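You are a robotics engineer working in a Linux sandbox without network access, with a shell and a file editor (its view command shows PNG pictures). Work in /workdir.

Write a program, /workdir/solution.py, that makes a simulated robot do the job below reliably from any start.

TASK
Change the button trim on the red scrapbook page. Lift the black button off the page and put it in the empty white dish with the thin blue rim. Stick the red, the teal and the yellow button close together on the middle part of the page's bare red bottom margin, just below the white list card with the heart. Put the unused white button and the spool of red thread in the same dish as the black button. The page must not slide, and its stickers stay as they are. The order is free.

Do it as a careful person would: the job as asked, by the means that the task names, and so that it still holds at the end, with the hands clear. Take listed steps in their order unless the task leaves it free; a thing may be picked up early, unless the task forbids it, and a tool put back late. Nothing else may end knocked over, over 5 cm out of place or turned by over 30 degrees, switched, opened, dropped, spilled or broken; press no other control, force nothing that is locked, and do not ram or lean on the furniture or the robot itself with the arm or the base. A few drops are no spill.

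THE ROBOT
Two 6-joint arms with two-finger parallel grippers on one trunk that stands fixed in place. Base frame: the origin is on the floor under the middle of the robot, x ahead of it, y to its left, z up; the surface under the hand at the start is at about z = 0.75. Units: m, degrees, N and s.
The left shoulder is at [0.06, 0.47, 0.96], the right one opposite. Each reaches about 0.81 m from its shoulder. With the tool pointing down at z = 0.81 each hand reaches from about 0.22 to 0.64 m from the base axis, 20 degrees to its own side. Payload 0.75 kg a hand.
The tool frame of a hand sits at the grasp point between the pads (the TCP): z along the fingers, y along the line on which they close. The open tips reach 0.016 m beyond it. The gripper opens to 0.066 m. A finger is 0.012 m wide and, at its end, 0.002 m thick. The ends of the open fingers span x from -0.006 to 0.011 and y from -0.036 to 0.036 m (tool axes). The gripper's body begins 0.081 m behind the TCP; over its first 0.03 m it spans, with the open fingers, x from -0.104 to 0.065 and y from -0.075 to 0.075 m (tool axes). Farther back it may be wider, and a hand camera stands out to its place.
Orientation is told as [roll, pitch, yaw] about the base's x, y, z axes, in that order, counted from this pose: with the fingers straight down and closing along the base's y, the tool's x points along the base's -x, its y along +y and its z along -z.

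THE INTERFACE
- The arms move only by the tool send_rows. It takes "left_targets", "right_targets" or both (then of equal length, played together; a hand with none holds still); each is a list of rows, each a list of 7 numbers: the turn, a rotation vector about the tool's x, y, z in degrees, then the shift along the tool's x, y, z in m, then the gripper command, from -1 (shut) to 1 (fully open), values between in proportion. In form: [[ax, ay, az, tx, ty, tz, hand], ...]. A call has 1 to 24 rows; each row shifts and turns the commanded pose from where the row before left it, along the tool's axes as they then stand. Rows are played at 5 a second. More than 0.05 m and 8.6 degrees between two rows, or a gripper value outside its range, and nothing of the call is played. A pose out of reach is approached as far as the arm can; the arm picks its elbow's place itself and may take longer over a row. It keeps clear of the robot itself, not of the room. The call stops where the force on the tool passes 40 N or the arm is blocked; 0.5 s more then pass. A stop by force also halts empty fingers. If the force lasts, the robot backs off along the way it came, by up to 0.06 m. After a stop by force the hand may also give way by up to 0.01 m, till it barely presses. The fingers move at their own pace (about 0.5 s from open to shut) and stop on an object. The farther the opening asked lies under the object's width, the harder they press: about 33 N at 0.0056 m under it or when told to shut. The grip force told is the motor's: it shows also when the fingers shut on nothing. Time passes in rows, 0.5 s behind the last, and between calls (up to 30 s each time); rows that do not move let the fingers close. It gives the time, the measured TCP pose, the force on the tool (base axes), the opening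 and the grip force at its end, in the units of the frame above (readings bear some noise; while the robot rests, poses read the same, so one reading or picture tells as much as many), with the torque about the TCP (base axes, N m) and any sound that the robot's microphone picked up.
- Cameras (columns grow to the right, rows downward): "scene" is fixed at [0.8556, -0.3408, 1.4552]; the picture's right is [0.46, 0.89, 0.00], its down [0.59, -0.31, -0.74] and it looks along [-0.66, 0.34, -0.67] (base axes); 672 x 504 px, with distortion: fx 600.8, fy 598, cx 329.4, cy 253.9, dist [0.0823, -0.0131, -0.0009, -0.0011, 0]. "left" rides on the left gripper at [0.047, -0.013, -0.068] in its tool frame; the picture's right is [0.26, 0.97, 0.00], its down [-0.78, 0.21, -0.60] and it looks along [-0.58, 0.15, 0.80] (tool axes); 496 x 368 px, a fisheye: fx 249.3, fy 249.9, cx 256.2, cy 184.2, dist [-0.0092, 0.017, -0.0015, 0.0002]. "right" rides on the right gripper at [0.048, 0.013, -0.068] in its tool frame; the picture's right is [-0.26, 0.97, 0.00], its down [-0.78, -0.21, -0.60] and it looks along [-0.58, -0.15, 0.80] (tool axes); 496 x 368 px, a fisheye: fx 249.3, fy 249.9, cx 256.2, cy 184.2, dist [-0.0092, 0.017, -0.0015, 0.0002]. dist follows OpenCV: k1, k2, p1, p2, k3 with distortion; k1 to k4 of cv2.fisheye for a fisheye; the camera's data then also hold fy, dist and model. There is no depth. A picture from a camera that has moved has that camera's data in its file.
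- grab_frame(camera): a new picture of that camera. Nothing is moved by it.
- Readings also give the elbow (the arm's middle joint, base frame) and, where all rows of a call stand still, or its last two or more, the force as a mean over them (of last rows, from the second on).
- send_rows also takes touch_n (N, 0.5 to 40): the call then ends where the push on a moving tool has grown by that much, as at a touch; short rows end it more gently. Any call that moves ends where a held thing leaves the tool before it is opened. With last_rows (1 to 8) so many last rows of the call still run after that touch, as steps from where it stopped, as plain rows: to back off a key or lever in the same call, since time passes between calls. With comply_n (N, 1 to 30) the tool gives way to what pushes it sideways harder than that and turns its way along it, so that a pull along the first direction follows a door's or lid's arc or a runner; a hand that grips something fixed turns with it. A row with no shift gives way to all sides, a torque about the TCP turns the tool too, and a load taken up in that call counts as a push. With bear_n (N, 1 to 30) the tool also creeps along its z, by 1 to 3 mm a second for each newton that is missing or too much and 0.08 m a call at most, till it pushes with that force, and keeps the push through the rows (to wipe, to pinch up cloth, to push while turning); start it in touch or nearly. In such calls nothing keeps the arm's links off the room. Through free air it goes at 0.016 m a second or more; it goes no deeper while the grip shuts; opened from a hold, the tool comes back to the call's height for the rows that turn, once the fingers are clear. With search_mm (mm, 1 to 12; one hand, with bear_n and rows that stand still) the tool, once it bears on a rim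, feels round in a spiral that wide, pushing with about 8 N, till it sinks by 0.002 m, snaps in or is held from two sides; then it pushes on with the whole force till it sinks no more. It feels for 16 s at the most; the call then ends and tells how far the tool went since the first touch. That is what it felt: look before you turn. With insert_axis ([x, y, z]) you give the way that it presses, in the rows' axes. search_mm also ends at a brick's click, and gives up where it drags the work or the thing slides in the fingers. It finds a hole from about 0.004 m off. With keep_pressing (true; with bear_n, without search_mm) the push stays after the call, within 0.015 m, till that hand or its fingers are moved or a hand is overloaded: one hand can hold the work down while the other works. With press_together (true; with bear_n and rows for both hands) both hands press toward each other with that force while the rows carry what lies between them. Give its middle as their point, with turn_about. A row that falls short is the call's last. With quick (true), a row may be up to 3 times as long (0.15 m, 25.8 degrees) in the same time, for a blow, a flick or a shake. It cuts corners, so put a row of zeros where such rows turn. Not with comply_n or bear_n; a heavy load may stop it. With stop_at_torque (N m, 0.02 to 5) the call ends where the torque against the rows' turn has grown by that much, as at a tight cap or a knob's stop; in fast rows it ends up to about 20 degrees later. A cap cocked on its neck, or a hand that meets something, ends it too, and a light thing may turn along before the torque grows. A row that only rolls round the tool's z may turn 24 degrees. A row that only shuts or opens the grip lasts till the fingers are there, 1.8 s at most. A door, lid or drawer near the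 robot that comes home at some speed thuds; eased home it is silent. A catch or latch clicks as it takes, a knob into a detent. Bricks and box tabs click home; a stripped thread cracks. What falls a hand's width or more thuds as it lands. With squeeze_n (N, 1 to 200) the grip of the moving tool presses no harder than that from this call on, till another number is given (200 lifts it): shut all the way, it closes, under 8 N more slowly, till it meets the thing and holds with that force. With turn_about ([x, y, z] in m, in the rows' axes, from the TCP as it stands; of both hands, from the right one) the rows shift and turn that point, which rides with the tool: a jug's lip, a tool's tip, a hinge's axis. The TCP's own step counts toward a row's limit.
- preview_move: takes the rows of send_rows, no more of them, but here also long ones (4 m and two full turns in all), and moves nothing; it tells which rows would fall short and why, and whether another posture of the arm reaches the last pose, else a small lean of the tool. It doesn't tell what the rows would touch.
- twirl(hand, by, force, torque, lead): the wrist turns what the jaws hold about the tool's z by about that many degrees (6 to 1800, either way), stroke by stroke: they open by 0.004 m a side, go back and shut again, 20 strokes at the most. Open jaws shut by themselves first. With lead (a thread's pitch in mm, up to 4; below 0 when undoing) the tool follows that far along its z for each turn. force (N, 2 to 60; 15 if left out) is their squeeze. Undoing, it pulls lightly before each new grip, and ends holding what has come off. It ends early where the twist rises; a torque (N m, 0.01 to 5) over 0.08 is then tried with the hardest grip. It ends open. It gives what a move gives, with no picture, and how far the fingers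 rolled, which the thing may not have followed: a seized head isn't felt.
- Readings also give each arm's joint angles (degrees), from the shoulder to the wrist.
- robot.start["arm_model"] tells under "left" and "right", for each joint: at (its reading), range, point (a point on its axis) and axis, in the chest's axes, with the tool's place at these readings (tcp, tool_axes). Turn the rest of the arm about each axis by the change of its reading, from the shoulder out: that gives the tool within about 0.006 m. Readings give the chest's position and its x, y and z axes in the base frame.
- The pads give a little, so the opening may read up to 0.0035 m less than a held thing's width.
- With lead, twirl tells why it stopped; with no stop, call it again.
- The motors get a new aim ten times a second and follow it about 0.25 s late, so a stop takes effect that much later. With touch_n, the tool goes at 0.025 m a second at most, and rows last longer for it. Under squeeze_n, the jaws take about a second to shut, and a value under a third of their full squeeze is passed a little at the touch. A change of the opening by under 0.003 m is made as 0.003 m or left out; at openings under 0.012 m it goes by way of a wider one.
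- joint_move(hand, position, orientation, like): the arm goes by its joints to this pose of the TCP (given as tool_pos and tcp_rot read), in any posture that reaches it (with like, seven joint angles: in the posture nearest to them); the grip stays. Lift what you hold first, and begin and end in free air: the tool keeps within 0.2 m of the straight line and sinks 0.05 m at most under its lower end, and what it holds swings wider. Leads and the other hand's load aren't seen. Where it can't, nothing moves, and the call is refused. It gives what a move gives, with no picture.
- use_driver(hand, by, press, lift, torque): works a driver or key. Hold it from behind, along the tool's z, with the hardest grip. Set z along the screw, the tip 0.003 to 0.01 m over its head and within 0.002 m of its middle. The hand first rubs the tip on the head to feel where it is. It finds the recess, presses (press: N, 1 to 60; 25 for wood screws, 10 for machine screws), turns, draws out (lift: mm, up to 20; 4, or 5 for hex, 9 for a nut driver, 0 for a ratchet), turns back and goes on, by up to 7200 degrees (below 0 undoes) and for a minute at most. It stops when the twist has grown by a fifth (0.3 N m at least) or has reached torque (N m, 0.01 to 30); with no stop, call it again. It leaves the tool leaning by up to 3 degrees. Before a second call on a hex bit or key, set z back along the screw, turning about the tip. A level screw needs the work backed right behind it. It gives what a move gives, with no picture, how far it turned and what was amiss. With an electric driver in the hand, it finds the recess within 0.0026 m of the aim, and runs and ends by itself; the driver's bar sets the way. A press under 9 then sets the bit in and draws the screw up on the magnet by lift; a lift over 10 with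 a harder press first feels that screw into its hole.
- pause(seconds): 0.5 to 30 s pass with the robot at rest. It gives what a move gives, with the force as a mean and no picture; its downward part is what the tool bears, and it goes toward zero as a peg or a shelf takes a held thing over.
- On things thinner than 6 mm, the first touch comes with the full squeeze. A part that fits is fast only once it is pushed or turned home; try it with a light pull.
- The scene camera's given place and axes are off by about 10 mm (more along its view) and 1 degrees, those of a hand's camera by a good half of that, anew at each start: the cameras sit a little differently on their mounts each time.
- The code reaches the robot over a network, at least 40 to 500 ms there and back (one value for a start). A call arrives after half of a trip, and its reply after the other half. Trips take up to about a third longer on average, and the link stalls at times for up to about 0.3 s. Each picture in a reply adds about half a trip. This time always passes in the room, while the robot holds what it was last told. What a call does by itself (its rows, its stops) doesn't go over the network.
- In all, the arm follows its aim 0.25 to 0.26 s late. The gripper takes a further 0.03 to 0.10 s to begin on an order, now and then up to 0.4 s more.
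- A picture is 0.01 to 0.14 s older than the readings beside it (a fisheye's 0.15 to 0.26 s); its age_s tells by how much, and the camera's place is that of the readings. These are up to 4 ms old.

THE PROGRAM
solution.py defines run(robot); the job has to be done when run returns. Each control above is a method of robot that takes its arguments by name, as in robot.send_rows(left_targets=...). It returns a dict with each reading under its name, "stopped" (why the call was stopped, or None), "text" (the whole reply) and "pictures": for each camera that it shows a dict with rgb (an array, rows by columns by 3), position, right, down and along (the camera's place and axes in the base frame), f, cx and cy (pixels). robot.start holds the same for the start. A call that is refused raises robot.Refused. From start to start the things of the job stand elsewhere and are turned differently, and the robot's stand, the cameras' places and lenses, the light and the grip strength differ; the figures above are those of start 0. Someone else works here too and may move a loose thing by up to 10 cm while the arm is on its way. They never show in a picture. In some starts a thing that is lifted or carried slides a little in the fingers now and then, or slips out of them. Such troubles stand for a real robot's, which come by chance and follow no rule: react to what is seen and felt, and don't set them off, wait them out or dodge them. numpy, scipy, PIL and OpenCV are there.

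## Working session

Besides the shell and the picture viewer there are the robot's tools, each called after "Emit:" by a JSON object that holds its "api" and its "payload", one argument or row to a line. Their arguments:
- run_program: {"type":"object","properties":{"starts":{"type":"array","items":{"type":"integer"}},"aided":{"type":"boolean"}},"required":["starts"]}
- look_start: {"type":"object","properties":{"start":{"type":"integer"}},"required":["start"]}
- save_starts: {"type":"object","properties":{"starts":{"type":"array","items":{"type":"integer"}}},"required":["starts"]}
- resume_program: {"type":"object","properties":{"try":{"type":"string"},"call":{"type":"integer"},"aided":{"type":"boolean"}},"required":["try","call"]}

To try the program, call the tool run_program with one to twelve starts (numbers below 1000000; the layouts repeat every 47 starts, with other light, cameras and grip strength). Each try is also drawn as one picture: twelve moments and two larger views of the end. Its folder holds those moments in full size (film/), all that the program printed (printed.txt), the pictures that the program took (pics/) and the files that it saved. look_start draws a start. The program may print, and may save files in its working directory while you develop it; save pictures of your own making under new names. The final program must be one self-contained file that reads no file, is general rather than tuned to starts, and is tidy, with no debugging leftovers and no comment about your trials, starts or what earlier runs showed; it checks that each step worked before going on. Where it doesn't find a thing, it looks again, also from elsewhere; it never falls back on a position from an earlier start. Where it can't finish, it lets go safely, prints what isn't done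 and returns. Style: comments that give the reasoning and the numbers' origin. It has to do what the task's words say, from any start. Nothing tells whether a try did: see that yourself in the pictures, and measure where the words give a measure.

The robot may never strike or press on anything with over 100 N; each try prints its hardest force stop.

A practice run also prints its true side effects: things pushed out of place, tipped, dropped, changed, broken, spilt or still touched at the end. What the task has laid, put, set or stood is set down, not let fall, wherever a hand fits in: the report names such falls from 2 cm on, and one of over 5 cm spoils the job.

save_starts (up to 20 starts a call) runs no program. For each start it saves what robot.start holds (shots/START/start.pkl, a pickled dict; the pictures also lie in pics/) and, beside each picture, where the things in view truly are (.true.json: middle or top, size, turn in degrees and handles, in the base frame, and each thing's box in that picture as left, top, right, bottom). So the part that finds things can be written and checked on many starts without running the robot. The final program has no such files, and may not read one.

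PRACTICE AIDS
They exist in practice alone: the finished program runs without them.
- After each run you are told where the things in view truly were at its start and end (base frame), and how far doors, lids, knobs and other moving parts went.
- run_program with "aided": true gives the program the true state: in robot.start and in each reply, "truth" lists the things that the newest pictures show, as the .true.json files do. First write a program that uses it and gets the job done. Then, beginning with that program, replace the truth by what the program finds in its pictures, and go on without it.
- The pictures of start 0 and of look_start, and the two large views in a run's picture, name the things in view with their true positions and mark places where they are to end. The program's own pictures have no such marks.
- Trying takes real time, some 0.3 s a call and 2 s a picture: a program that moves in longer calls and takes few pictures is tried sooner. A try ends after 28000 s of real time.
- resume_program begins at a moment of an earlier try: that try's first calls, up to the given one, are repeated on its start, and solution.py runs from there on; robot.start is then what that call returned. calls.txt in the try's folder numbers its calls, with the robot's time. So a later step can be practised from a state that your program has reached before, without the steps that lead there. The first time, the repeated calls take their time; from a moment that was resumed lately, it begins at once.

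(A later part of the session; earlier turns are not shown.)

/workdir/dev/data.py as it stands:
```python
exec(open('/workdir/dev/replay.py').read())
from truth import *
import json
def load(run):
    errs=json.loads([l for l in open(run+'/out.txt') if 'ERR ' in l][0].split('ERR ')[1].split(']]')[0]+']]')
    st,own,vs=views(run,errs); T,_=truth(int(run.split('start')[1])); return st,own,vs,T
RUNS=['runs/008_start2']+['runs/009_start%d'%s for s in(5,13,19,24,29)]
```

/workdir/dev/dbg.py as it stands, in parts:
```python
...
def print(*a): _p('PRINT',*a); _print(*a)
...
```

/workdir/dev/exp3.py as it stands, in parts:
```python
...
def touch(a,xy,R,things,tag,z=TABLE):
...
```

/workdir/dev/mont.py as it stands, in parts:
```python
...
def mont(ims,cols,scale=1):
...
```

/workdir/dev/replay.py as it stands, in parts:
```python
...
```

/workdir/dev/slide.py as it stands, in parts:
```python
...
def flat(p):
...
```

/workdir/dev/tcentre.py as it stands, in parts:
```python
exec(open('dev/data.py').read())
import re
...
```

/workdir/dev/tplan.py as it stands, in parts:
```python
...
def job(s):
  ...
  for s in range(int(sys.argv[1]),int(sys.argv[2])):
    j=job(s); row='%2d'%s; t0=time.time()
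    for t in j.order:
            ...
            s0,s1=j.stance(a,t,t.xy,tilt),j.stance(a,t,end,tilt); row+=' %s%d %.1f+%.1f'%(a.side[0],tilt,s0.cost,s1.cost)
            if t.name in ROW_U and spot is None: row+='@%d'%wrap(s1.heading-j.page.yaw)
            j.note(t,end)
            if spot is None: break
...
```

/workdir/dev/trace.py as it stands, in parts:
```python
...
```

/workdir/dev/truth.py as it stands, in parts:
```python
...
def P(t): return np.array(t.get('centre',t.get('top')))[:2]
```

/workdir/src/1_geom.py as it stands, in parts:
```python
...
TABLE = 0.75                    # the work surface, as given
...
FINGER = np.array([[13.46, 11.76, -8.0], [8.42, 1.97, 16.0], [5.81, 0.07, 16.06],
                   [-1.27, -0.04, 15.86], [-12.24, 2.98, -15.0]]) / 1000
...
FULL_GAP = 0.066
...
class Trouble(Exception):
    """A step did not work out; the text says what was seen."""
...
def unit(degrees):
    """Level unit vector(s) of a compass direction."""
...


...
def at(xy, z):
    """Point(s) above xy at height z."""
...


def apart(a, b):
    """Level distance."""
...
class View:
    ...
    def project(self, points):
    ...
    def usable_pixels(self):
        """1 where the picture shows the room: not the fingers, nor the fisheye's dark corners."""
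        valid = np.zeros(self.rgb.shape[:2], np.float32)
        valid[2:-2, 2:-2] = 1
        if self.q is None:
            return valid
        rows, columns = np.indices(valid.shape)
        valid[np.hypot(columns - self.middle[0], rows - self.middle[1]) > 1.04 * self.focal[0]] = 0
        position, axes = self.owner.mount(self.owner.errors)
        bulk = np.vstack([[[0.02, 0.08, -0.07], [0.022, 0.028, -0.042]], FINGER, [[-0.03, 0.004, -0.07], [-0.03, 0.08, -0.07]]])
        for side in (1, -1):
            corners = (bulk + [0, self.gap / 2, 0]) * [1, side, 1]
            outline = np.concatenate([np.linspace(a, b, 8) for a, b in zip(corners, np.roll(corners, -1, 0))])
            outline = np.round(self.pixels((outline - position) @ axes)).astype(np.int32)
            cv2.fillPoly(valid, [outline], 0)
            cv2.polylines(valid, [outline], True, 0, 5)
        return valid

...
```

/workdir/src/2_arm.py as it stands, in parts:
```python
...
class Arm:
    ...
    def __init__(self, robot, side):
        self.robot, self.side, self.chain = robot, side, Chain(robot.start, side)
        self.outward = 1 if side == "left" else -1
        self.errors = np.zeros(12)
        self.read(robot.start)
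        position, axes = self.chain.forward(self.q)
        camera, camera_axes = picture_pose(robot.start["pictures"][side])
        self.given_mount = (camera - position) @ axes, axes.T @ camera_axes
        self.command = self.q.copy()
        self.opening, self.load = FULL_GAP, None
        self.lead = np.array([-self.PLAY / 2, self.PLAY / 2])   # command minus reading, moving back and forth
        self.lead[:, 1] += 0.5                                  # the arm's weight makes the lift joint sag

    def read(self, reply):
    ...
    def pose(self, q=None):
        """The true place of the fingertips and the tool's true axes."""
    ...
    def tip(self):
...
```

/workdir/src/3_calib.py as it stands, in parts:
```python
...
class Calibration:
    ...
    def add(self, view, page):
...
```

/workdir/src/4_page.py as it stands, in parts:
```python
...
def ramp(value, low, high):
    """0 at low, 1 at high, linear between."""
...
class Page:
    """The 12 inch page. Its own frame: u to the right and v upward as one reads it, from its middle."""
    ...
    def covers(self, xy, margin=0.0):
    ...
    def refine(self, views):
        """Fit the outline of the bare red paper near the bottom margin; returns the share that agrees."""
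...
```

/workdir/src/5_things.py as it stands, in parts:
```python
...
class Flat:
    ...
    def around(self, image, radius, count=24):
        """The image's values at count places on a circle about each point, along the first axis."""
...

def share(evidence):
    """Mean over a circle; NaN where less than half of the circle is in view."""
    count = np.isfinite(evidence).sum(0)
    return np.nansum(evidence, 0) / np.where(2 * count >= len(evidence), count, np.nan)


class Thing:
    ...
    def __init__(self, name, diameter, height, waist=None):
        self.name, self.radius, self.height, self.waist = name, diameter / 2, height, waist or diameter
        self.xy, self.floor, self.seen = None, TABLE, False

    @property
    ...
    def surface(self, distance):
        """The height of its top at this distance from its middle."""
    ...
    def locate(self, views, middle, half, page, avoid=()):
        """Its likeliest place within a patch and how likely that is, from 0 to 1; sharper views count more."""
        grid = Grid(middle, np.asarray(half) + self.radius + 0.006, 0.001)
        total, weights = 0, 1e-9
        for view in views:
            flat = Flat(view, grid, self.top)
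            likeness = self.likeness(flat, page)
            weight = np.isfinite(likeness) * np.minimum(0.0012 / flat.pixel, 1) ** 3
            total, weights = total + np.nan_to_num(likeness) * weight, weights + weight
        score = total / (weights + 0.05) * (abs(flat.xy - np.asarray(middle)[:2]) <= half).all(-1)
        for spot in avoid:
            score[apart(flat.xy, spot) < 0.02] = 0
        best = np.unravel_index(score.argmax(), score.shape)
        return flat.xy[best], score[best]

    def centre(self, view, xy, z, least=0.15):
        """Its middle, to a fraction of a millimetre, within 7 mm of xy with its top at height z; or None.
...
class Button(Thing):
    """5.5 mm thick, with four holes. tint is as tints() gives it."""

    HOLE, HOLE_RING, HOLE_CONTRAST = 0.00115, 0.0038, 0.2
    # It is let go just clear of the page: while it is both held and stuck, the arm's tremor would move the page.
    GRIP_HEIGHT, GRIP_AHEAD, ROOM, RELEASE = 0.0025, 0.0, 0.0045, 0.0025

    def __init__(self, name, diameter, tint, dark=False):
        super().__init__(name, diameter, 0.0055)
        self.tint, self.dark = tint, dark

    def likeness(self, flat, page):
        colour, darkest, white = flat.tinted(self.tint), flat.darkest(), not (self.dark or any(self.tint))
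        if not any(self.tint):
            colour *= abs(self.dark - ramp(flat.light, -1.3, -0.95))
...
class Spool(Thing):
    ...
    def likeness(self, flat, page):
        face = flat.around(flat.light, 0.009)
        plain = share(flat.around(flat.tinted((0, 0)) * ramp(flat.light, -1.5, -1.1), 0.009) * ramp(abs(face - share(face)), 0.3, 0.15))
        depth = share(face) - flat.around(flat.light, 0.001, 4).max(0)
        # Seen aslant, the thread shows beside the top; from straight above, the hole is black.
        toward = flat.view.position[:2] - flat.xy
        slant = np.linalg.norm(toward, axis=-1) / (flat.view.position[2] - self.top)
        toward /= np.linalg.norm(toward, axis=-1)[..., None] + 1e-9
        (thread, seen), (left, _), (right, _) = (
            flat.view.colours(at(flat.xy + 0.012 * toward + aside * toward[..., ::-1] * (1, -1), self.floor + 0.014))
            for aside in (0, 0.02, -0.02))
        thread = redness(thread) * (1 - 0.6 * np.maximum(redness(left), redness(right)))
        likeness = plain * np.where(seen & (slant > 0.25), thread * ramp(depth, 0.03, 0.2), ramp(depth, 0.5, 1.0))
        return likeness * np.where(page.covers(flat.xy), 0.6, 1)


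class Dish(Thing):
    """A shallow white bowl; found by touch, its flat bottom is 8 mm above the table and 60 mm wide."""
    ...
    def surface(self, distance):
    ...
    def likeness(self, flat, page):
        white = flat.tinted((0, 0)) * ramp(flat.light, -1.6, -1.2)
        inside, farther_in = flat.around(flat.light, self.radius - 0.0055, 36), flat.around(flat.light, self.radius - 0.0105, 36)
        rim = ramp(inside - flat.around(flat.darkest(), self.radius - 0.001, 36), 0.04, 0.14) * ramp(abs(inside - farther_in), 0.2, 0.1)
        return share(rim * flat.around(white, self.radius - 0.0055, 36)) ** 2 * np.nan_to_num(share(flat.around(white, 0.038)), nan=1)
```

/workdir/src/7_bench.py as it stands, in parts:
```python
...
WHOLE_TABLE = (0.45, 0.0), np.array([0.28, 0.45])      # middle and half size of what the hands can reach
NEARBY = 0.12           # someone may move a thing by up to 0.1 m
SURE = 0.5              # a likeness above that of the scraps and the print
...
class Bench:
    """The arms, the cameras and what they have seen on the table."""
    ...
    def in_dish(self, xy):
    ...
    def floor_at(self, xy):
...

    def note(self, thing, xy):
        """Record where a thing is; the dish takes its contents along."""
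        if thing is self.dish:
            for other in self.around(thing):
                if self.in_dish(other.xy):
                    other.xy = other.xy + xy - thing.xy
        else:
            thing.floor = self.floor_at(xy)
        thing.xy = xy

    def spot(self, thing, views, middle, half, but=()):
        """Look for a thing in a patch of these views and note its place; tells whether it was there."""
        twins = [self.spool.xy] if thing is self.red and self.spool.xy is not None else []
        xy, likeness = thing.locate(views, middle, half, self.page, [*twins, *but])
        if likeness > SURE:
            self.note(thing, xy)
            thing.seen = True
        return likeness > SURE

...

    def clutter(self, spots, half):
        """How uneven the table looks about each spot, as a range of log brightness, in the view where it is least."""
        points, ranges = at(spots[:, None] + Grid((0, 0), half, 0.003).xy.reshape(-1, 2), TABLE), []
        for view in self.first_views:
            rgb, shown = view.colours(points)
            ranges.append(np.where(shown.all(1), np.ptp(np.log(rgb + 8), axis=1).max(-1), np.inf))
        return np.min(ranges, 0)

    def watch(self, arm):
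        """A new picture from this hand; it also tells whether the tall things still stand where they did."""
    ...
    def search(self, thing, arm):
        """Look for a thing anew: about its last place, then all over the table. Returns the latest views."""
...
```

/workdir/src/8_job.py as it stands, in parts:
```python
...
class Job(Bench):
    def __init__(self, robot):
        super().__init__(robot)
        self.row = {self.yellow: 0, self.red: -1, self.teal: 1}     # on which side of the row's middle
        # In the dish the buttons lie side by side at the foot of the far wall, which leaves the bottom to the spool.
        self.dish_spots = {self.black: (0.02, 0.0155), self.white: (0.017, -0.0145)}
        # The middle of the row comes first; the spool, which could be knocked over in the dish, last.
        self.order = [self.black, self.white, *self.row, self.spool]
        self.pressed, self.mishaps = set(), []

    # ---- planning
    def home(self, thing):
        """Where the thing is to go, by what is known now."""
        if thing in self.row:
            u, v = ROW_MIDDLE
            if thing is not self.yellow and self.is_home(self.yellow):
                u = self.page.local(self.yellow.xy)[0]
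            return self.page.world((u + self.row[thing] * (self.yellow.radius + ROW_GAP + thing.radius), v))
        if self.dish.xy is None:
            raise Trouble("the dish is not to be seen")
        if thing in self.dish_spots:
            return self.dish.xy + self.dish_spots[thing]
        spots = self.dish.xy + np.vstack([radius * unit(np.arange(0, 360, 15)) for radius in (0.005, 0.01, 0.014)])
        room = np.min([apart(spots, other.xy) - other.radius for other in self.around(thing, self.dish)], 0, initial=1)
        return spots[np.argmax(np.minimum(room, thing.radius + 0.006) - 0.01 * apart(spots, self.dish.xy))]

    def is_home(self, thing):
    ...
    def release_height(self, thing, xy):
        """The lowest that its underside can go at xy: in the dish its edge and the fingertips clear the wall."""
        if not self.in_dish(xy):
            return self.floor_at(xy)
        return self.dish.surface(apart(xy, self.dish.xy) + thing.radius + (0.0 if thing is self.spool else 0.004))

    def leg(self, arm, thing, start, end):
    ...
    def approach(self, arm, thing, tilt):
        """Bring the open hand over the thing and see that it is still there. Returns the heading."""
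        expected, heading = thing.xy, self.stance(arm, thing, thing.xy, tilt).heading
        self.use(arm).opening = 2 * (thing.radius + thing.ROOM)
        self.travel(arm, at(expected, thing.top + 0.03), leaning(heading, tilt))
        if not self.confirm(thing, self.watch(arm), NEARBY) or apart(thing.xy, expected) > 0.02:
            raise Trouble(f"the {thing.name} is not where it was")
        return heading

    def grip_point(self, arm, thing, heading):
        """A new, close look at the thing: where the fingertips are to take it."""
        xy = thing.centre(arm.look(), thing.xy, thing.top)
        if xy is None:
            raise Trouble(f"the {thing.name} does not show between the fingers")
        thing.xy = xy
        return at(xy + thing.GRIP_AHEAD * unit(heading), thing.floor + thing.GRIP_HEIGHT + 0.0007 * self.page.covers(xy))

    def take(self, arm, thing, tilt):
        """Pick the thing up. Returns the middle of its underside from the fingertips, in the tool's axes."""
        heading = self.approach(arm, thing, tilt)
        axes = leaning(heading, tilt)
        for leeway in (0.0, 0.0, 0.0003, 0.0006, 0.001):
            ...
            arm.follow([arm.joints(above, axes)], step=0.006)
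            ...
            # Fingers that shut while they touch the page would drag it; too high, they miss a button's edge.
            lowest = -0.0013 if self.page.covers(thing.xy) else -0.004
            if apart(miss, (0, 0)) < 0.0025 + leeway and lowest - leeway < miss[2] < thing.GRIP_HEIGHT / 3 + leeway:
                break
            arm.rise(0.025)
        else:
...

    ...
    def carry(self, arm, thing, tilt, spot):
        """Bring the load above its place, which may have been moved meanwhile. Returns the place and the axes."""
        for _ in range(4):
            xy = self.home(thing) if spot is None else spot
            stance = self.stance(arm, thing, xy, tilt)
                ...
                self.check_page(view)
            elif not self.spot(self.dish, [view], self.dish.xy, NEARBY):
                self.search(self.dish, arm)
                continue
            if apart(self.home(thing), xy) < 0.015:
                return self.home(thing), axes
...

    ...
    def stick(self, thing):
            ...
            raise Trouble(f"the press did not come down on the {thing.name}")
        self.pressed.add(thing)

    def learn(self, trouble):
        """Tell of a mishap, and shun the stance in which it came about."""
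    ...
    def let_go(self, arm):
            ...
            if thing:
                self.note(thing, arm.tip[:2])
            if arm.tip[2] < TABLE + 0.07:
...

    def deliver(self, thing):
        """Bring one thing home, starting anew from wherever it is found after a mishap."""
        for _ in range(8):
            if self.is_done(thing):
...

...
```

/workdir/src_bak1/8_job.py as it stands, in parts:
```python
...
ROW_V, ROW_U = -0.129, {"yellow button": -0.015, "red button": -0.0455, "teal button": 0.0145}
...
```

```bash
cd /workdir && cat > dev/show.py <<'E'
exec(open('dev/data.py').read())
from mont import mont
run=sys.argv[1]; st,own,vs,T=load(run); ims=[]
for c in sys.argv[3:]:
    v=[v for v in vs if v.call==int(c)][0]; im=np.uint8(v.rgb[...,::-1]).copy(); cv2.putText(im,c,(5,15),0,0.5,(0,255,0),1); ims.append(im)
cv2.imwrite('pics/show.png',mont(ims,int(sys.argv[2])))
E
python dev/show.py runs/014_start29 2 46 54 56 78; grep -n "grab" runs/014_start29/calls.txt | head -16
```

```text
4:4 12.6 s grab_frame
5:5 14.5 s grab_frame
7:7 19.9 s grab_frame
9:9 23.8 s grab_frame
11:11 27.6 s grab_frame
13:13 31.0 s grab_frame
15:15 35.0 s grab_frame
17:17 42.2 s grab_frame
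19:19 46.8 s grab_frame
21:21 50.9 s grab_frame
23:23 54.7 s grab_frame
25:25 58.1 s grab_frame
27:27 62.4 s grab_frame
32:32 112.2 s grab_frame
34:34 114.9 s grab_frame
38:38 121.0 s grab_frame
```

View /workdir/pics/show.png

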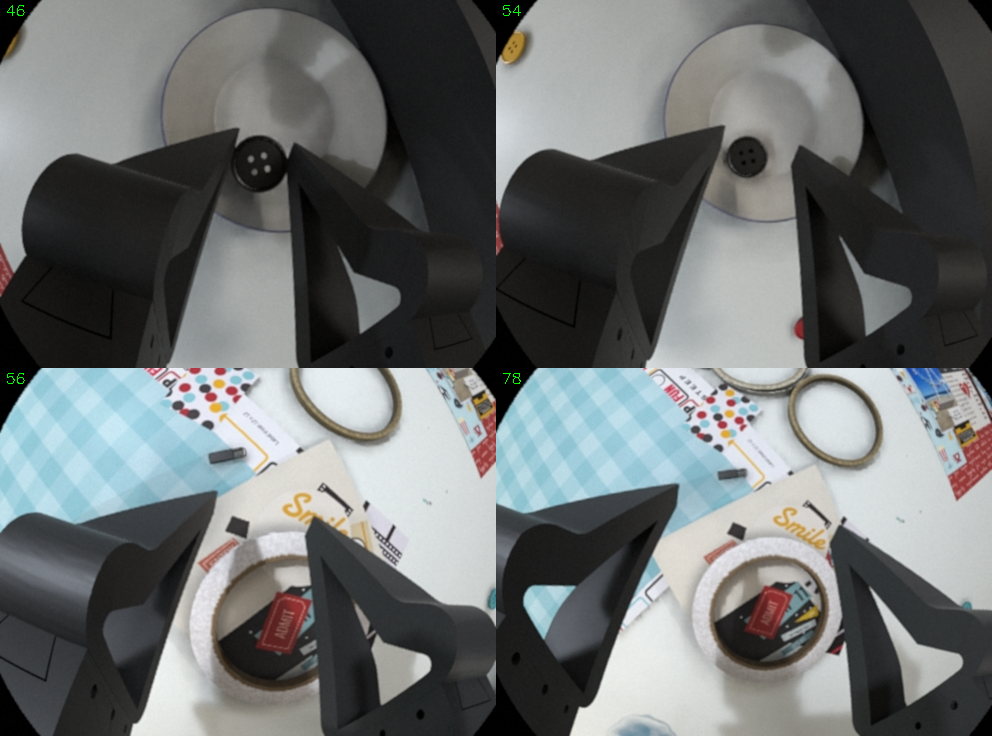

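```bash
cd /workdir && cut -c1-150 runs/014_start19/out.txt | sed -n 20,62p; cat > dev/t2.py <<'E'
exec(open('dev/data.py').read())
run='runs/014_start29'; st,own,vs,T=load(run)
class R: start=st
B=Bench(R); V=[v for v in vs if v.call<=27]; pg=Page(V); pg.refine(V)
print(B.white.locate(V,P(T['white']),0.02,pg))
for v in V: print(v.name,v.call,B.white.locate([v],P(T['white']),0.02,pg),B.white.locate([v],np.array([.565,.397]),0.01,pg)[1])
E
python dev/t2.py
```

```text
  51   125 TOOK black button hold [-0.9  0.   1.9]
  56   145   locate dish [670.  10.] 0.12 n1
  56   145   locate dish [670.  10.] 0.12 n1
  58   148   locate dish [566. -16.] 0.73 n1
  60   151   locate dish [669.  11.] 0.13 n1
  60   151   locate dish [669.  11.] 0.13 n1
  62   154   locate dish [565. -17.] 0.70 n1
  64   158   locate dish [670.  12.] 0.13 n1
  64   158   locate dish [670.  12.] 0.13 n1
  66   161   locate dish [566. -18.] 0.65 n1
  68   164   locate dish [669.  11.] 0.14 n1
  68   164   locate dish [669.  11.] 0.14 n1
  70   167   locate dish [567. -15.] 0.72 n1
  70   167 PRINT the right hand does not get to the black button's place
  72   172    STOP stopped in row 10 (right hand): the held thing left the tool; the commanded pose is now the measured one
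  72   172 PRINT the black button is not held: the fingers are 0 mm apart
  75   179   locate black button [580.9  -8.7] 0.95 n1
  75   179   centre black button d[-0.9 -1.3] 0.68
  75   179 PLAN white button right tilt 35 relay None
  77   184   locate dish [ 504. -104.] 0.11 n1
  77   184   locate spool [ 132. -154.] 0.00 n1
  77   184   locate white button [ 432. -166.] 0.95 n1
  77   184   centre white button d[0.6 0.2] 0.91
  79   186   centre white button d[-0.2  0. ] 0.91
  80   188   aim miss 0.4 h 18.0 q [26. 45. 95. 60. 34. 72.]
  84   196   sink -0.8 tip [ 431.2 -166.1  751.7]
  85   196   centre white button d[ 0.2 -0.4] 0.90
  86   198   grip 0.0 -> 29.1 tip [ 430.4 -166.1  751.7]
  87   201 TOOK white button hold [-1.  -0.   1.4]
  91   217   locate dish [566. -16.] 0.86 n1
  91   217   locate dish [567. -17.] 0.86 n1
  93   218   locate dish [566. -16.] 0.79 n1
  93   218   centre white button d[ 0.  -0.4] 0.59
  95   221   aim miss 1.4 h 6.9 q [  42.   20.   42.  -16.   35. -149.]
 100   226   sink -1.6 tip [584.7 -31.2 767.9]
 101   228   grip 36.3 -> 35.9 tip [584.  -31.7 767.5]
 103   230   locate dish [567. -17.] 0.84 n1
 103   230   locate white button [580.  -31.5] 0.71 n1
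 103   230   centre white button d[1.2 0.4] 0.93
 103   230 PUT white button at [581.2 -31.1] uv [ -88.6 -217.8] dish [ 14.2 -14.1]
 103   230 PLAN yellow button right tilt 32 relay None
 108   248   locate dish [452. -68.] 0.10 n1
 108   248   locate spool [270. -18.] 0.95 n1
(array([ 0.35, -0.2 ]), np.float64(0.5313885268267152))
scene 4 (array([ 0.35, -0.2 ]), np.float64(0.515568019279313)) 0.0
right 5 (array([ 0.31, -0.24]), np.float64(0.0)) 0.0
right 7 (array([ 0.35, -0.2 ]), np.float64(0.5136040216404282)) 0.0
right 9 (array([ 0.31, -0.24]), np.float64(0.0)) 0.0
right 11 (array([ 0.36, -0.2 ]), np.float64(0.6491147943396851)) 0.0
right 13 (array([ 0.34, -0.19]), np.float64(0.007408353975148372)) 0.0
right 15 (array([ 0.35, -0.2 ]), np.float64(0.7477415581415228)) 0.0
left 17 (array([ 0.31, -0.24]), np.float64(0.0)) 0.007762469155024396
left 19 (array([ 0.31, -0.24]), np.float64(0.0)) 0.0
left 21 (array([ 0.31, -0.24]), np.float64(0.0)) 0.6696345345020415
left 23 (array([ 0.31, -0.24]), np.float64(0.0)) 0.0
left 25 (array([ 0.31, -0.24]), np.float64(0.0)) 0.0
left 27 (array([ 0.35, -0.2 ]), np.float64(0.3349005295217383)) 0.0
```

```bash
cd /workdir && python dev/show.py runs/014_start19 2 56 58 91 103; python dev/trace.py runs/014_start19 52 60
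```

```text
52 r n21 t130.2 tip [ 617.1 -130.7  791.5] cmd-tip [ 0.7  3.  -0.6] lag [ 0.2  -0.32 -0.32 -0.41 -0.37  0.69] F [-13.0, -9.4, 4.0] gap 21.8  
53 r n21 t135.0 tip [607.1 -86.2 800.4] cmd-tip [ 0.1  2.9 -0.5] lag [ 0.23 -0.27 -0.27 -0.32 -0.34  0.49] F [-15.1, -11.4, 4.0] gap 21.8  
54 r n21 t139.8 tip [597.7 -41.3 800. ] cmd-tip [-1.   2.5 -0.3] lag [ 0.13  0.01  0.26  0.47 -0.66 -0.18] F [-20.9, -15.7, 4.1] gap 21.8  
55 r n21 t144.6 tip [589.   -1.8 794.1] cmd-tip [-1.4  1.2 -1.4] lag [ 0.14 -0.02  0.26  0.13 -0.35 -0.08] F [-5.7, -4.9, 4.0] gap 21.8  
56 grab_frame {'camera': 'right'}
57 r n12 t147.8 tip [542.6 -38.  816. ] cmd-tip [ 2.6  0.5 22.2] lag [-0.17  2.32  0.65  0.34  0.09 -0.38] F [22.9, 15.1, -6.6] gap 21.8  
58 grab_frame {'camera': 'right'}
59 r n12 t151.0 tip [586.3  -1.8 792.9] cmd-tip [0.6 2.3 0.5] lag [ 0.13 -0.08  0.06  0.13 -0.81 -0.09] F [-20.6, -17.7, 5.0] gap 21.8  
60 grab_frame {'camera': 'right'}
```

View /workdir/pics/show.png

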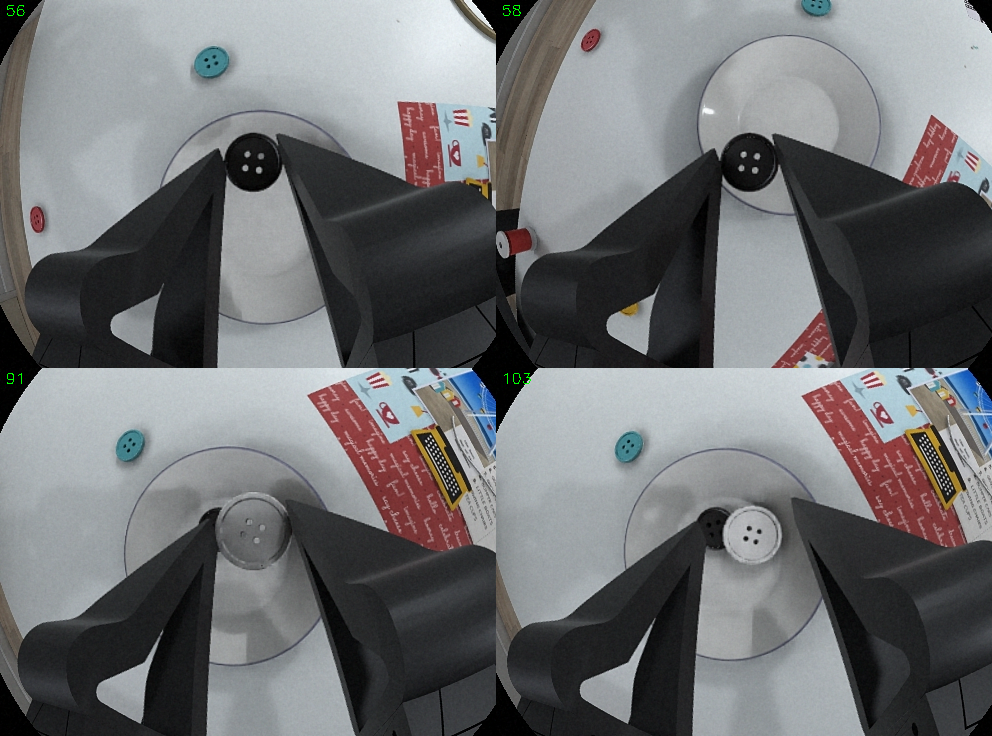

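```bash
cd /workdir && cat > dev/t3.py <<'E'
exec(open('dev/data.py').read())
from mont import mont
run='runs/014_start29'; st,own,vs,T=load(run); ims=[]
for c,xy in((46,(.324,.044)),(54,(.344,.028)),(103,(.464,.004)),(56,(.5,.4))):
    v=[v for v in vs if v.call==c][0]; im=np.uint8(np.clip(v.rgb[...,::-1]*1.6,0,255)).copy()
    im[...,2]=np.where(v.valid>0,im[...,2],np.minimum(im[...,2].astype(int)+70,255))
    p=v.project(at(np.array(xy),0.793)); cv2.circle(im,tuple(int(x) for x in p),6,(0,255,0),1); ims.append(im); print(p)
cv2.imwrite('pics/show.png',mont(ims,2))
E
python dev/t3.py
```

```text
[ 74.33 158.5 ]
[ 51.79 152.03]
[322.47 310.66]
[341.04 277.55]
```

View /workdir/pics/show.png

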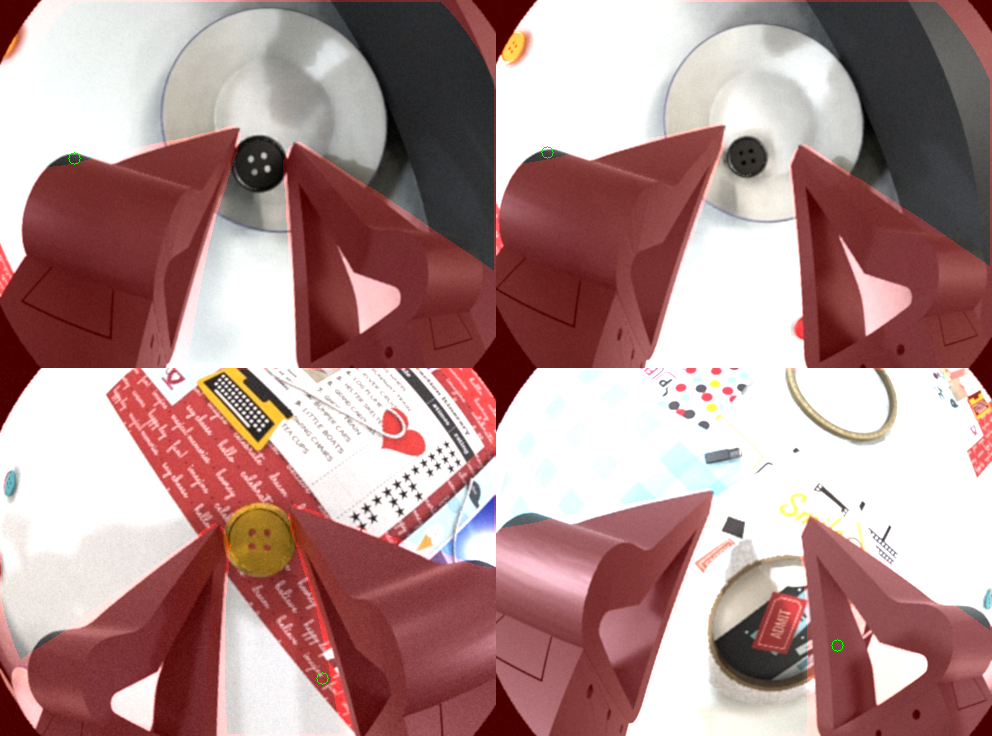

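```bash
cd /workdir && python - <<'E'
def sub(f,a,b,n=1):
    s=open(f).read(); assert s.count(a)>=1,(f,a); open(f,'w').write(s.replace(a,b) if n==0 else s.replace(a,b,n))
sub('src/1_geom.py','''        bulk = np.vstack([[[0.02, 0.08, -0.07], [0.022, 0.028, -0.042]], FINGER, [[-0.03, 0.004, -0.07], [-0.03, 0.08, -0.07]]])
''','''        knuckle = [[0.02, 0.08, -0.07], [0.025, 0.036, -0.048], [0.024, 0.024, -0.04]]
        bulk = np.vstack([knuckle, FINGER, [[-0.03, 0.004, -0.07], [-0.03, 0.08, -0.07]]])
''')
f='src/5_things.py'
sub(f,'''def share(evidence):
    """Mean over a circle; NaN where less than half of the circle is in view."""
    count = np.isfinite(evidence).sum(0)
    return np.nansum(evidence, 0) / np.where(2 * count >= len(evidence), count, np.nan)''','''def share(evidence, least=0.5):
    """Mean over a circle; NaN where less than that part of the circle is in view."""
    count = np.isfinite(evidence).sum(0)
    return np.nansum(evidence, 0) / np.where(count >= least * len(evidence), count, np.nan)''')
sub(f,'''        likeness = plain * np.where(seen & (slant > 0.25), thread * ramp(depth, 0.03, 0.2), ramp(depth, 0.5, 1.0))
''','''        aslant = np.where(seen, thread * ramp(depth, 0.03, 0.2), np.nan)
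        likeness = plain * np.where(slant > 0.25, aslant, ramp(depth, 0.5, 1.0))
''')
sub(f,'''        return share(rim * flat.around(white, self.radius - 0.0055, 36)) ** 2 * np.nan_to_num(share(flat.around(white, 0.038)), nan=1)''','''        rim = share(rim * flat.around(white, self.radius - 0.0055, 36), 0.3)     # the fingers may hide most of it
        return rim ** 2 * np.nan_to_num(share(flat.around(white, 0.038)), nan=1)''')
sub(f,'''self.xy, self.floor, self.seen = None, TABLE, False''','''self.xy, self.floor, self.seen = None, TABLE, False
        self.decoys = []        # places that looked like it from afar, but not from close by''')
sub(f,'''        for spot in avoid:
''','''        for spot in (*avoid, *self.decoys):
''')
sub(f,'0.0045, 0.0025\n','0.0045, 0.0035\n')
f='src/7_bench.py'
s=open(f).read(); i=s.index('    def spot('); j=s.index('    def clutter(')
s=s[:i]+'''    def likeliest(self, thing, views, middle, half):
        """The place in a patch of these views that looks like the thing, or None."""
        twins = [self.spool.xy] if thing is self.red and self.spool.xy is not None else []
        xy, likeness = thing.locate(views, middle, half, self.page, twins)
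        return xy if likeness > SURE else None

    def spot(self, thing, views, middle, half):
        """Look for a thing in a patch of these views and note its place; tells whether it was there."""
        xy = self.likeliest(thing, views, middle, half)
        if xy is not None:
            self.note(thing, xy, seen=True)
        return xy is not None

    def confirm(self, thing, view, half):
        """Like spot, for one close view about the thing's last place: here its holes have to show, too."""
        if thing.xy is None:
            return False
        if thing is self.dish:
            return self.spot(thing, [view], thing.xy, half)
        for guess in (self.likeliest(thing, [view], thing.xy, half), thing.xy):
            xy = None if guess is None else thing.centre(view, guess, self.floor_at(guess) + thing.height, least=0.45)
            if xy is not None:
                self.note(thing, xy, seen=True)
                return True
        return False

'''+s[j:]
open(f,'w').write(s)
sub(f,'''    def note(self, thing, xy):''','''    def note(self, thing, xy, seen):''')
sub(f,'''        thing.xy = xy

    def likeliest''','''        thing.xy, thing.seen = xy, seen

    def likeliest''')
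f='src/8_job.py'
sub(f,'self.note(thing, xy)','self.note(thing, xy, seen=False)')
sub(f,'self.note(thing, arm.tip[:2])','self.note(thing, arm.tip[:2], seen=False)')
sub(f,'''        # In the dish the buttons lie side by side at the foot of the far wall, which leaves the bottom to the spool.
        self.dish_spots = {self.black: (0.02, 0.0155), self.white: (0.017, -0.0145)}
        # The middle of the row comes first; the spool, which could be knocked over in the dish, last.
        self.order = [self.black, self.white, *self.row, self.spool]
''','''        # In the dish the buttons lie side by side at the foot of the far wall, which leaves the bottom to the spool.
        self.dish_spots = {self.black: (0.02, 0.0155), self.white: (0.017, -0.0145), self.spool: (0.0, 0.0)}
        # The row comes first, as pressing it tells the fingertips' true height, which the black button needs.
        # The spool, which could be knocked over in the dish, comes last.
        self.order = [*self.row, *self.dish_spots]
''')
sub(f,'''        if thing in self.dish_spots:
            return self.dish.xy + self.dish_spots[thing]
        spots = self.dish.xy + np.vstack([radius * unit(np.arange(0, 360, 15)) for radius in (0.005, 0.01, 0.014)])
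        room = np.min([apart(spots, other.xy) - other.radius for other in self.around(thing, self.dish)], 0, initial=1)
        return spots[np.argmax(np.minimum(room, thing.radius + 0.006) - 0.01 * apart(spots, self.dish.xy))]
''','''        # The spool has to stand on the flat bottom; a button may lie 7 mm up the wall.
        reach, spare = (Dish.FLAT - 0.002, 0.006) if thing is self.spool else (Dish.FLAT + 0.007, 0.002)
        spots = np.vstack([part * (reach - thing.radius) * unit(np.arange(0, 360, 10)) for part in (0.3, 0.7, 1.0)])
        room = np.full(len(spots), thing.radius + spare)
        for other in self.around(thing, self.dish):
            room = np.minimum(room, apart(spots, other.xy - self.dish.xy) - other.radius)
        return self.dish.xy + spots[np.argmax(room - 0.01 * apart(spots, self.dish_spots[thing]))]
''')
sub(f,'''        """The lowest that its underside can go at xy: in the dish its edge and the fingertips clear the wall."""
        if not self.in_dish(xy):
            return self.floor_at(xy)
        return self.dish.surface(apart(xy, self.dish.xy) + thing.radius + (0.0 if thing is self.spool else 0.004))
''','''        """The lowest that its underside can go at xy: in the dish its edge meets the wall."""
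        return self.dish.surface(apart(xy, self.dish.xy) + thing.radius) if self.in_dish(xy) else self.floor_at(xy)
''')
sub(f,'''        if not self.confirm(thing, self.watch(arm), NEARBY) or apart(thing.xy, expected) > 0.02:
            raise Trouble(f"the {thing.name} is not where it was")
''','''        if not self.confirm(thing, self.watch(arm), NEARBY):
            thing.decoys.append(expected)
            raise Trouble(f"the {thing.name} is not where it seemed to be")
        if apart(thing.xy, expected) > 0.02:
            raise Trouble(f"the {thing.name} has been moved")
''')
sub(f,'''        return at(xy + thing.GRIP_AHEAD * unit(heading), thing.floor + thing.GRIP_HEIGHT + 0.0007 * self.page.covers(xy))
''','''        # On the page, go by this hand's presses: under their load the tips read 1.5 mm lower than at a touch.
        extra = 0.0017 + np.median(arm.touches or -0.0004) if self.page.covers(xy) else 0.0
        return at(xy + thing.GRIP_AHEAD * unit(heading), thing.floor + thing.GRIP_HEIGHT + extra)
''')
sub(f,'''            lowest = -0.0013 if self.page.covers(thing.xy) else -0.004
            if apart(miss, (0, 0)) < 0.0025 + leeway and lowest - leeway < miss[2] < thing.GRIP_HEIGHT / 3 + leeway:
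''','''            lowest, highest = (-0.0017, 0.0006) if self.page.covers(thing.xy) else (-0.004, thing.GRIP_HEIGHT / 3)
            if apart(miss, (0, 0)) < 0.0025 + leeway and lowest - leeway < miss[2] < highest + leeway:
''')
sub(f,'''        for _ in range(4):
            xy = self.home''','''        searched = False
        for _ in range(4):
            xy = self.home''')
sub(f,'''            elif not self.spot(self.dish, [view], self.dish.xy, NEARBY):
                self.search(self.dish, arm)
                continue
''','''            elif not (self.confirm(self.dish, view, NEARBY) or searched):
                searched = bool(self.search(self.dish, arm))
                continue
''')
sub(f,'''        self.pressed.add(thing)
''','''        self.pressed.add(thing)
        arm.touches.append(held_up)
''')
sub(f,'for _ in range(8):','for _ in range(12):')
sub('src/2_arm.py','''        self.opening, self.load = FULL_GAP, None
''','''        self.opening, self.load = FULL_GAP, None
        self.touches = []       # how far above a known surface the tips read when they pressed on it
''')
sub('dev/tplan.py','j.note(t,end)','j.note(t,end,True)')
sub('dev/tplan.py','t.name in ROW_U','t in j.row')
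sub('dev/tplan.py',"    j=job(s); row=","    j=job(s); j.clutter=lambda s,h:np.zeros(len(s)); row=")
E
python dev/t3.py; cat dev/tdet.py dev/tnear.py
```

```text
[ 74.33 158.5 ]
[ 51.79 152.03]
[322.47 310.66]
[341.04 277.55]
exec(open('dev/data.py').read())
import time
def things(): return dict(black=Button('black',0.023,(0,0),True),red=Button('red',0.025,(0.98,0.08)),teal=Button('teal',0.023,(-0.49,0.05)),yellow=Button('yellow',0.028,(0.25,-0.89)),white=Button('white',0.030,(0,0)),spool=Spool('spool',0.028,0.043),dish=Dish('dish',0.11,0.024))
if __name__=='__main__':
  for run in RUNS[int(sys.argv[1])::2]:
    st,own,vs,T=load(run); page=Page(vs[:13]); page.refine(vs[:13]); t=time.time(); print(run)
    for sub,tag in((vs[:13],'all'),(vs[:1],'scene')):
        row='  %5s'%tag
        for k,th in things().items():
            xy,sc=th.locate(sub,(0.45,0),np.array([0.28,0.45]),page); ok=apart(xy,P(T[k]))<0.015
            xy2,s2=th.locate(sub,(0.45,0),np.array([0.28,0.45]),page,[xy,P(T['spool'])])
            row+=' %s %s%.2f/%.2f%s'%(k,'' if ok else 'BAD%s'%xy,sc,s2,(page.local(xy2)*1e3).round() if s2>0.3 else '')
        print(row,'%.0fs'%(time.time()-t))
__name__='x'
exec(open('dev/tdet.py').read())
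for run in RUNS:
    st,own,vs,T=load(run); page=Page(vs[:13]); page.refine(vs[:13]); row=run[-7:]
    for k,th in things().items():
        if k=='black': th.floor=0.7516
        near=sorted([v for v in vs[13:] if apart(v.owner.pose(v.q)[0],P(T[k]))<0.016],key=lambda v:-v.position[2])[:2]; row+=' | '+k[0]; cs=[]
        for v in near:
            xy,sc=th.locate([v],P(T[k]),0.12,page); _,s2=th.locate([v],P(T[k]),0.12,page,[xy]); cs.append(th.centre(v,xy,th.top)); row+=' %.2f/%.2f%s'%(sc,s2,'' if apart(xy,P(T[k]))<0.012 else '!')
        row+=' %.1f'%(apart(cs[0],cs[-1])*1e3) if cs else ''
    print(row)
```

View /workdir/pics/show.png

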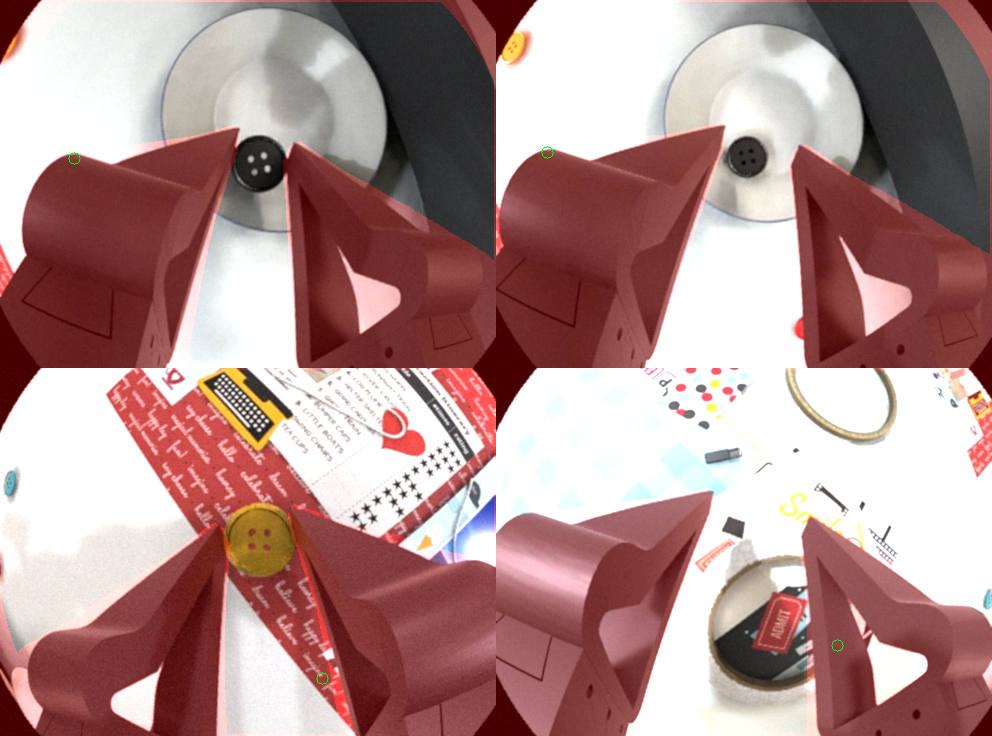

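```bash
cd /workdir && python - <<'E'
def sub(f,a,b,n=1):
    s=open(f).read(); assert s.count(a)>=1,(f,a); open(f,'w').write(s.replace(a,b) if n==0 else s.replace(a,b,n))
sub('src/7_bench.py','''        for guess in (self.likeliest(thing, [view], thing.xy, half), thing.xy):
''','''        # Its colour may not tell (red on red, white on white); then the holes do, unless they are another's.
        alone = all(apart(other.xy, thing.xy) > 0.018 for other in self.around(thing, self.dish))
        for guess in (self.likeliest(thing, [view], thing.xy, half), thing.xy if alone else None):
''')
E
cat > dev/t4.py <<'E'
exec(open('dev/data.py').read())
for run in sys.argv[1:]:
    st,own,vs,T=load(run)
    class R: start=st
    B=Bench(R); V=vs[:13]; pg=Page(V); pg.refine(V); D=B.dish.locate(V,*WHOLE_TABLE,pg)[0]; S=B.spool.locate(V,*WHOLE_TABLE,pg)[0]
    fd=[];fs=[];td=[]
    for v in vs[13::2]:
        if v.q is None: continue
        tip=v.owner.pose(v.q)[0]
        if apart(tip,D)<0.25:
            xy,sc=B.dish.locate([v],D,0.12,pg)
            if apart(xy,D)>0.008 and sc>0.3: fd.append((v.call,(1e3*(xy-D)).round().tolist(),round(float(sc),2)))
            if apart(tip,D)<0.04: td.append(round(float(sc),2))
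        if apart(tip,S)<0.25:
            xy,sc=B.spool.locate([v],S,0.12,pg,[S,D,D+[-0.014,0]])
            if sc>0.35: fs.append((v.call,(1e3*(xy-S)).round().tolist(),round(float(sc),2)))
    print(run,'dish over',td,'false',fd,'spool false',fs,flush=True)
E
(python dev/t4.py runs/014_start{19,29,0,3} > /tmp/a.txt &  python dev/t4.py runs/014_start{4,5,8,9} > /tmp/b.txt; wait); cat /tmp/a.txt /tmp/b.txt
```

```text
runs/014_start19 dish over [0.73, 0.71, 0.66, 0.69, 0.79, 0.67, 0.91] false [(281, [-99.0, 71.0], 0.3)] spool false []
runs/014_start29 dish over [0.71, 0.95, 0.79, 0.77, 0.83] false [(85, [-5.0, -37.0], 0.34), (147, [109.0, 71.0], 0.37), (207, [-35.0, -25.0], 0.36)] spool false [(207, [4.0, 82.0], 0.52), (213, [22.0, 90.0], 0.92)]
runs/014_start0 dish over [0.78, 0.71, 0.95, 0.87] false [] spool false []
runs/014_start3 dish over [0.74, 0.81, 0.81, 0.95] false [(161, [-89.0, -67.0], 0.6), (171, [-87.0, -69.0], 0.57)] spool false [(76, [84.0, 8.0], 0.46)]
runs/014_start4 dish over [0.79, 0.8, 0.94, 0.87] false [] spool false []
runs/014_start5 dish over [0.95, 0.85, 0.95, 0.91] false [(134, [-47.0, 17.0], 0.37), (176, [13.0, 7.0], 0.36)] spool false [(223, [-26.0, 114.0], 0.84)]
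runs/014_start8 dish over [0.89, 0.81, 0.95, 0.92] false [] spool false []
runs/014_start9 dish over [0.75, 0.92, 0.85, 0.64] false [] spool false []
```

```bash
cd /workdir && python - <<'E'
def sub(f,a,b,n=1):
    s=open(f).read(); assert s.count(a)>=1,(f,a); open(f,'w').write(s.replace(a,b) if n==0 else s.replace(a,b,n))
sub('src/5_things.py','''        rim = share(rim * flat.around(white, self.radius - 0.0055, 36), 0.3)     # the fingers may hide most of it
''','''        # Fingers that are over it hide most of the rim; away from its known place, a short arc may be a shadow's.
        known = self.xy is not None and apart(flat.xy, self.xy) < 0.015
        rim = share(rim * flat.around(white, self.radius - 0.0055, 36), np.where(known, 0.3, 0.55))
''')
E
sed -i 's/    fd=\[\];/    B.dish.xy=D; fd=[];/' dev/t4.py
(python dev/t4.py runs/014_start{19,29} > /tmp/a.txt &  python dev/t4.py runs/014_start{3,5} > /tmp/b.txt; wait); cat /tmp/a.txt /tmp/b.txt; (python dev/tplan.py 0 15 > /tmp/a.txt & python dev/tplan.py 15 30 > /tmp/b.txt; wait); cat /tmp/a.txt /tmp/b.txt | cut -c1-200
```

```text
runs/014_start19 dish over [0.73, 0.71, 0.66, 0.69, 0.79, 0.67, 0.91] false [] spool false []
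runs/014_start29 dish over [0.71, 0.95, 0.79, 0.77, 0.83] false [] spool false [(207, [4.0, 82.0], 0.52), (213, [22.0, 90.0], 0.92)]
runs/014_start3 dish over [0.74, 0.81, 0.81, 0.95] false [] spool false [(76, [84.0, 8.0], 0.46)]
runs/014_start5 dish over [0.95, 0.85, 0.95, 0.91] false [(176, [13.0, 7.0], 0.36)] spool false [(223, [-26.0, 114.0], 0.84)]
 0 |yel l32 0.0+0.3@33 |red l32 0.2+1.1@19 |tea l32 0.1+2.4@39 |bla l35 4.5+4.5 |whi r32 0.3+4.1 |spo r32 0.1+0.1 3s
 1 |yel l32 0.0+0.0@16 |red l35 0.5+0.6@0 |tea l32 0.1+1.0@22 |bla l32 1.1+4.1 |whi r32 0.1+4.0 |spo r32 0.1+0.0 3s
 2 |yel l32 0.1+0.0@27 |red l32 0.2+1.1@18 |tea l32 0.1+1.0@24 |bla l32 0.7+4.3 |whi r32 0.1+0.0 l28 0.3+5.3 |spo l32 0.0+1.1 4s
 3 |yel l32 0.0+0.4@39 |red l32 0.1+2.0@18 |tea l32 0.1+2.7@41 |bla l35 5.1+4.7 |whi r32 0.1+0.0 l32 0.0+6.5 |spo r32 0.1+0.0 l32 0.0+1.1 5s
 4 |yel r32 0.1+0.5@152 |red l32 0.1+1.1@19 |tea l32 0.1+2.4@39 |bla l35 4.5+4.5 |whi r32 0.1+4.1 |spo r32 0.1+0.0 3s
 5 |yel l35 2.3+1.1@41 |red l32 0.1+4.5@40 |tea l35 0.5+3.7@39 |bla l38 6.2+5.5 |whi r32 0.1+4.1 |spo r32 0.1+0.0 5s
 6 |yel l32 0.0+0.0@20 |red l35 0.6+0.6@0 |tea l32 0.1+1.0@18 |bla l32 0.9+4.1 |whi r32 0.0+4.1 |spo r32 0.1+0.0 3s
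 7 |yel r32 0.1+0.5@153 |red l32 0.1+1.1@19 |tea r32 0.8+1.1@163 |bla l35 4.5+4.5 |whi r32 0.1+4.1 |spo r32 0.1+0.0 3s
 8 |yel r32 0.1+0.0 l32 0.0+0.0@20 |red l35 1.1+0.6@0 |tea l32 0.2+1.0@18 |bla l32 0.9+4.1 |whi r32 0.1+4.0 |spo r32 0.1+0.0 4s
 9 |yel r32 0.1+0.0 l32 0.0+0.0@20 |red l35 0.5+0.6@0 |tea l32 0.1+1.0@18 |bla l32 0.9+4.1 |whi r32 0.1+4.1 |spo r32 0.0+0.3 4s
10 |yel l32 0.0+0.0@20 |red l35 0.8+0.6@0 |tea l32 0.1+1.0@18 |bla l32 0.8+4.2 |whi r32 0.1+4.3 |spo r32 0.3+0.2 3s
11 |yel l32 0.0+0.0@13 |red l32 0.1+0.1@0 |tea l32 0.1+1.0@11 |bla l32 0.9+4.1 |whi r32 0.1+4.0 |spo r32 0.1+0.1 3s
12 |yel r32 0.1+0.5@152 |red l32 0.3+1.1@19 |tea l32 0.1+2.4@39 |bla l35 4.5+4.6 |whi r32 0.1+5.2 |spo r32 0.1+0.6 3s
13 |yel l32 0.0+0.0@16 |red l35 0.7+0.6@0 |tea l32 0.1+1.1@22 |bla l32 1.1+4.1 |whi r32 0.1+4.0 |spo r32 0.8+0.0 3s
14 |yel l32 0.0+0.0@20 |red l35 0.5+0.6@0 |tea l32 0.1+1.0@18 |bla l32 0.9+4.3 |whi r32 0.1+0.0 l32 0.0+6.4 |spo l32 0.0+1.1 4s
15 |yel l32 0.1+0.4@39 |red l32 0.1+1.9@18 |tea l32 0.1+2.6@41 |bla l35 5.0+4.5 |whi r32 0.1+4.1 |spo r32 0.1+0.0 3s
16 |yel r32 0.1+0.6@153 |red l32 0.1+1.1@19 |tea l32 0.1+2.3@39 |bla l35 4.5+4.5 |whi r32 0.1+4.1 |spo r32 0.4+0.0 3s
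17 |yel l32 0.0+0.3@33 |red l32 0.1+1.1@19 |tea l32 0.1+2.3@39 |bla l35 4.5+4.5 |whi r32 0.1+4.1 |spo r32 0.4+0.0 4s
18 |yel l32 0.0+0.0@16 |red l35 0.5+0.6@0 |tea l32 0.1+1.0@22 |bla l32 1.1+4.1 |whi r32 0.1+4.1 |spo r32 0.1+0.0 3s
19 |yel r32 0.1+0.0@-152 |red l32 0.1+0.0 r32 0.0+1.1@-164 |tea l35 4.5+0.4 r28 0.3+1.6@-165 |bla r38 2.3+9.1 |whi XXX |spo r35 0.5+1.3 5s
20 |yel l32 0.0+0.0@20 |red l35 0.5+0.6@0 |tea l32 0.1+1.0@18 |bla l32 0.9+4.1 |whi r32 0.1+4.0 |spo r32 0.1+0.0 4s
21 |yel l32 0.0+0.0@16 |red l32 0.1+0.2@0 |tea l32 0.1+1.0@22 |bla l32 1.1+4.1 |whi r32 1.2+4.0 |spo r32 0.1+0.0 4s
22 |yel l32 0.0+0.4@39 |red l32 0.1+1.9@18 |tea l32 0.1+2.6@41 |bla l35 5.0+4.6 |whi r32 0.1+0.0 l28 0.3+4.3 |spo l32 0.1+0.9 4s
23 |yel r32 0.1+0.6@153 |red l32 0.1+1.1@19 |tea l32 0.1+2.3@39 |bla l35 4.6+4.5 |whi r32 0.1+4.1 |spo r32 0.2+0.0 3s
24 |yel r32 0.1+0.5@152 |red l32 0.2+1.1@19 |tea l32 0.1+2.4@39 |bla l35 4.5+4.5 |whi r32 0.1+4.1 |spo r32 0.1+0.0 3s
25 |yel r32 0.1+0.5@152 |red l32 0.1+1.1@19 |tea l32 0.1+2.4@39 |bla l35 4.5+4.5 |whi r32 0.1+4.1 |spo r32 0.2+0.0 3s
26 |yel l32 0.0+0.3@33 |red l32 0.2+1.1@19 |tea l32 0.1+2.4@39 |bla l35 4.5+4.5 |whi r32 0.1+4.1 |spo r32 0.1+0.0 3s
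27 |yel l32 0.0+0.0@20 |red l35 0.5+0.6@0 |tea l32 0.1+1.0@18 |bla l32 0.9+4.1 |whi r32 0.1+4.0 |spo r32 0.1+0.0 3s
28 |yel r32 0.1+0.5@152 |red l32 0.1+1.1@19 |tea l32 0.1+2.4@39 |bla l35 4.5+4.5 |whi r32 0.1+4.1 |spo r32 0.1+0.0 3s
29 |yel l32 0.0+0.0@13 |red l32 0.1+0.1@0 |tea l32 0.1+1.0@11 |bla l32 0.9+4.1 |whi r32 0.1+4.0 |spo r32 1.9+0.2 3s
```

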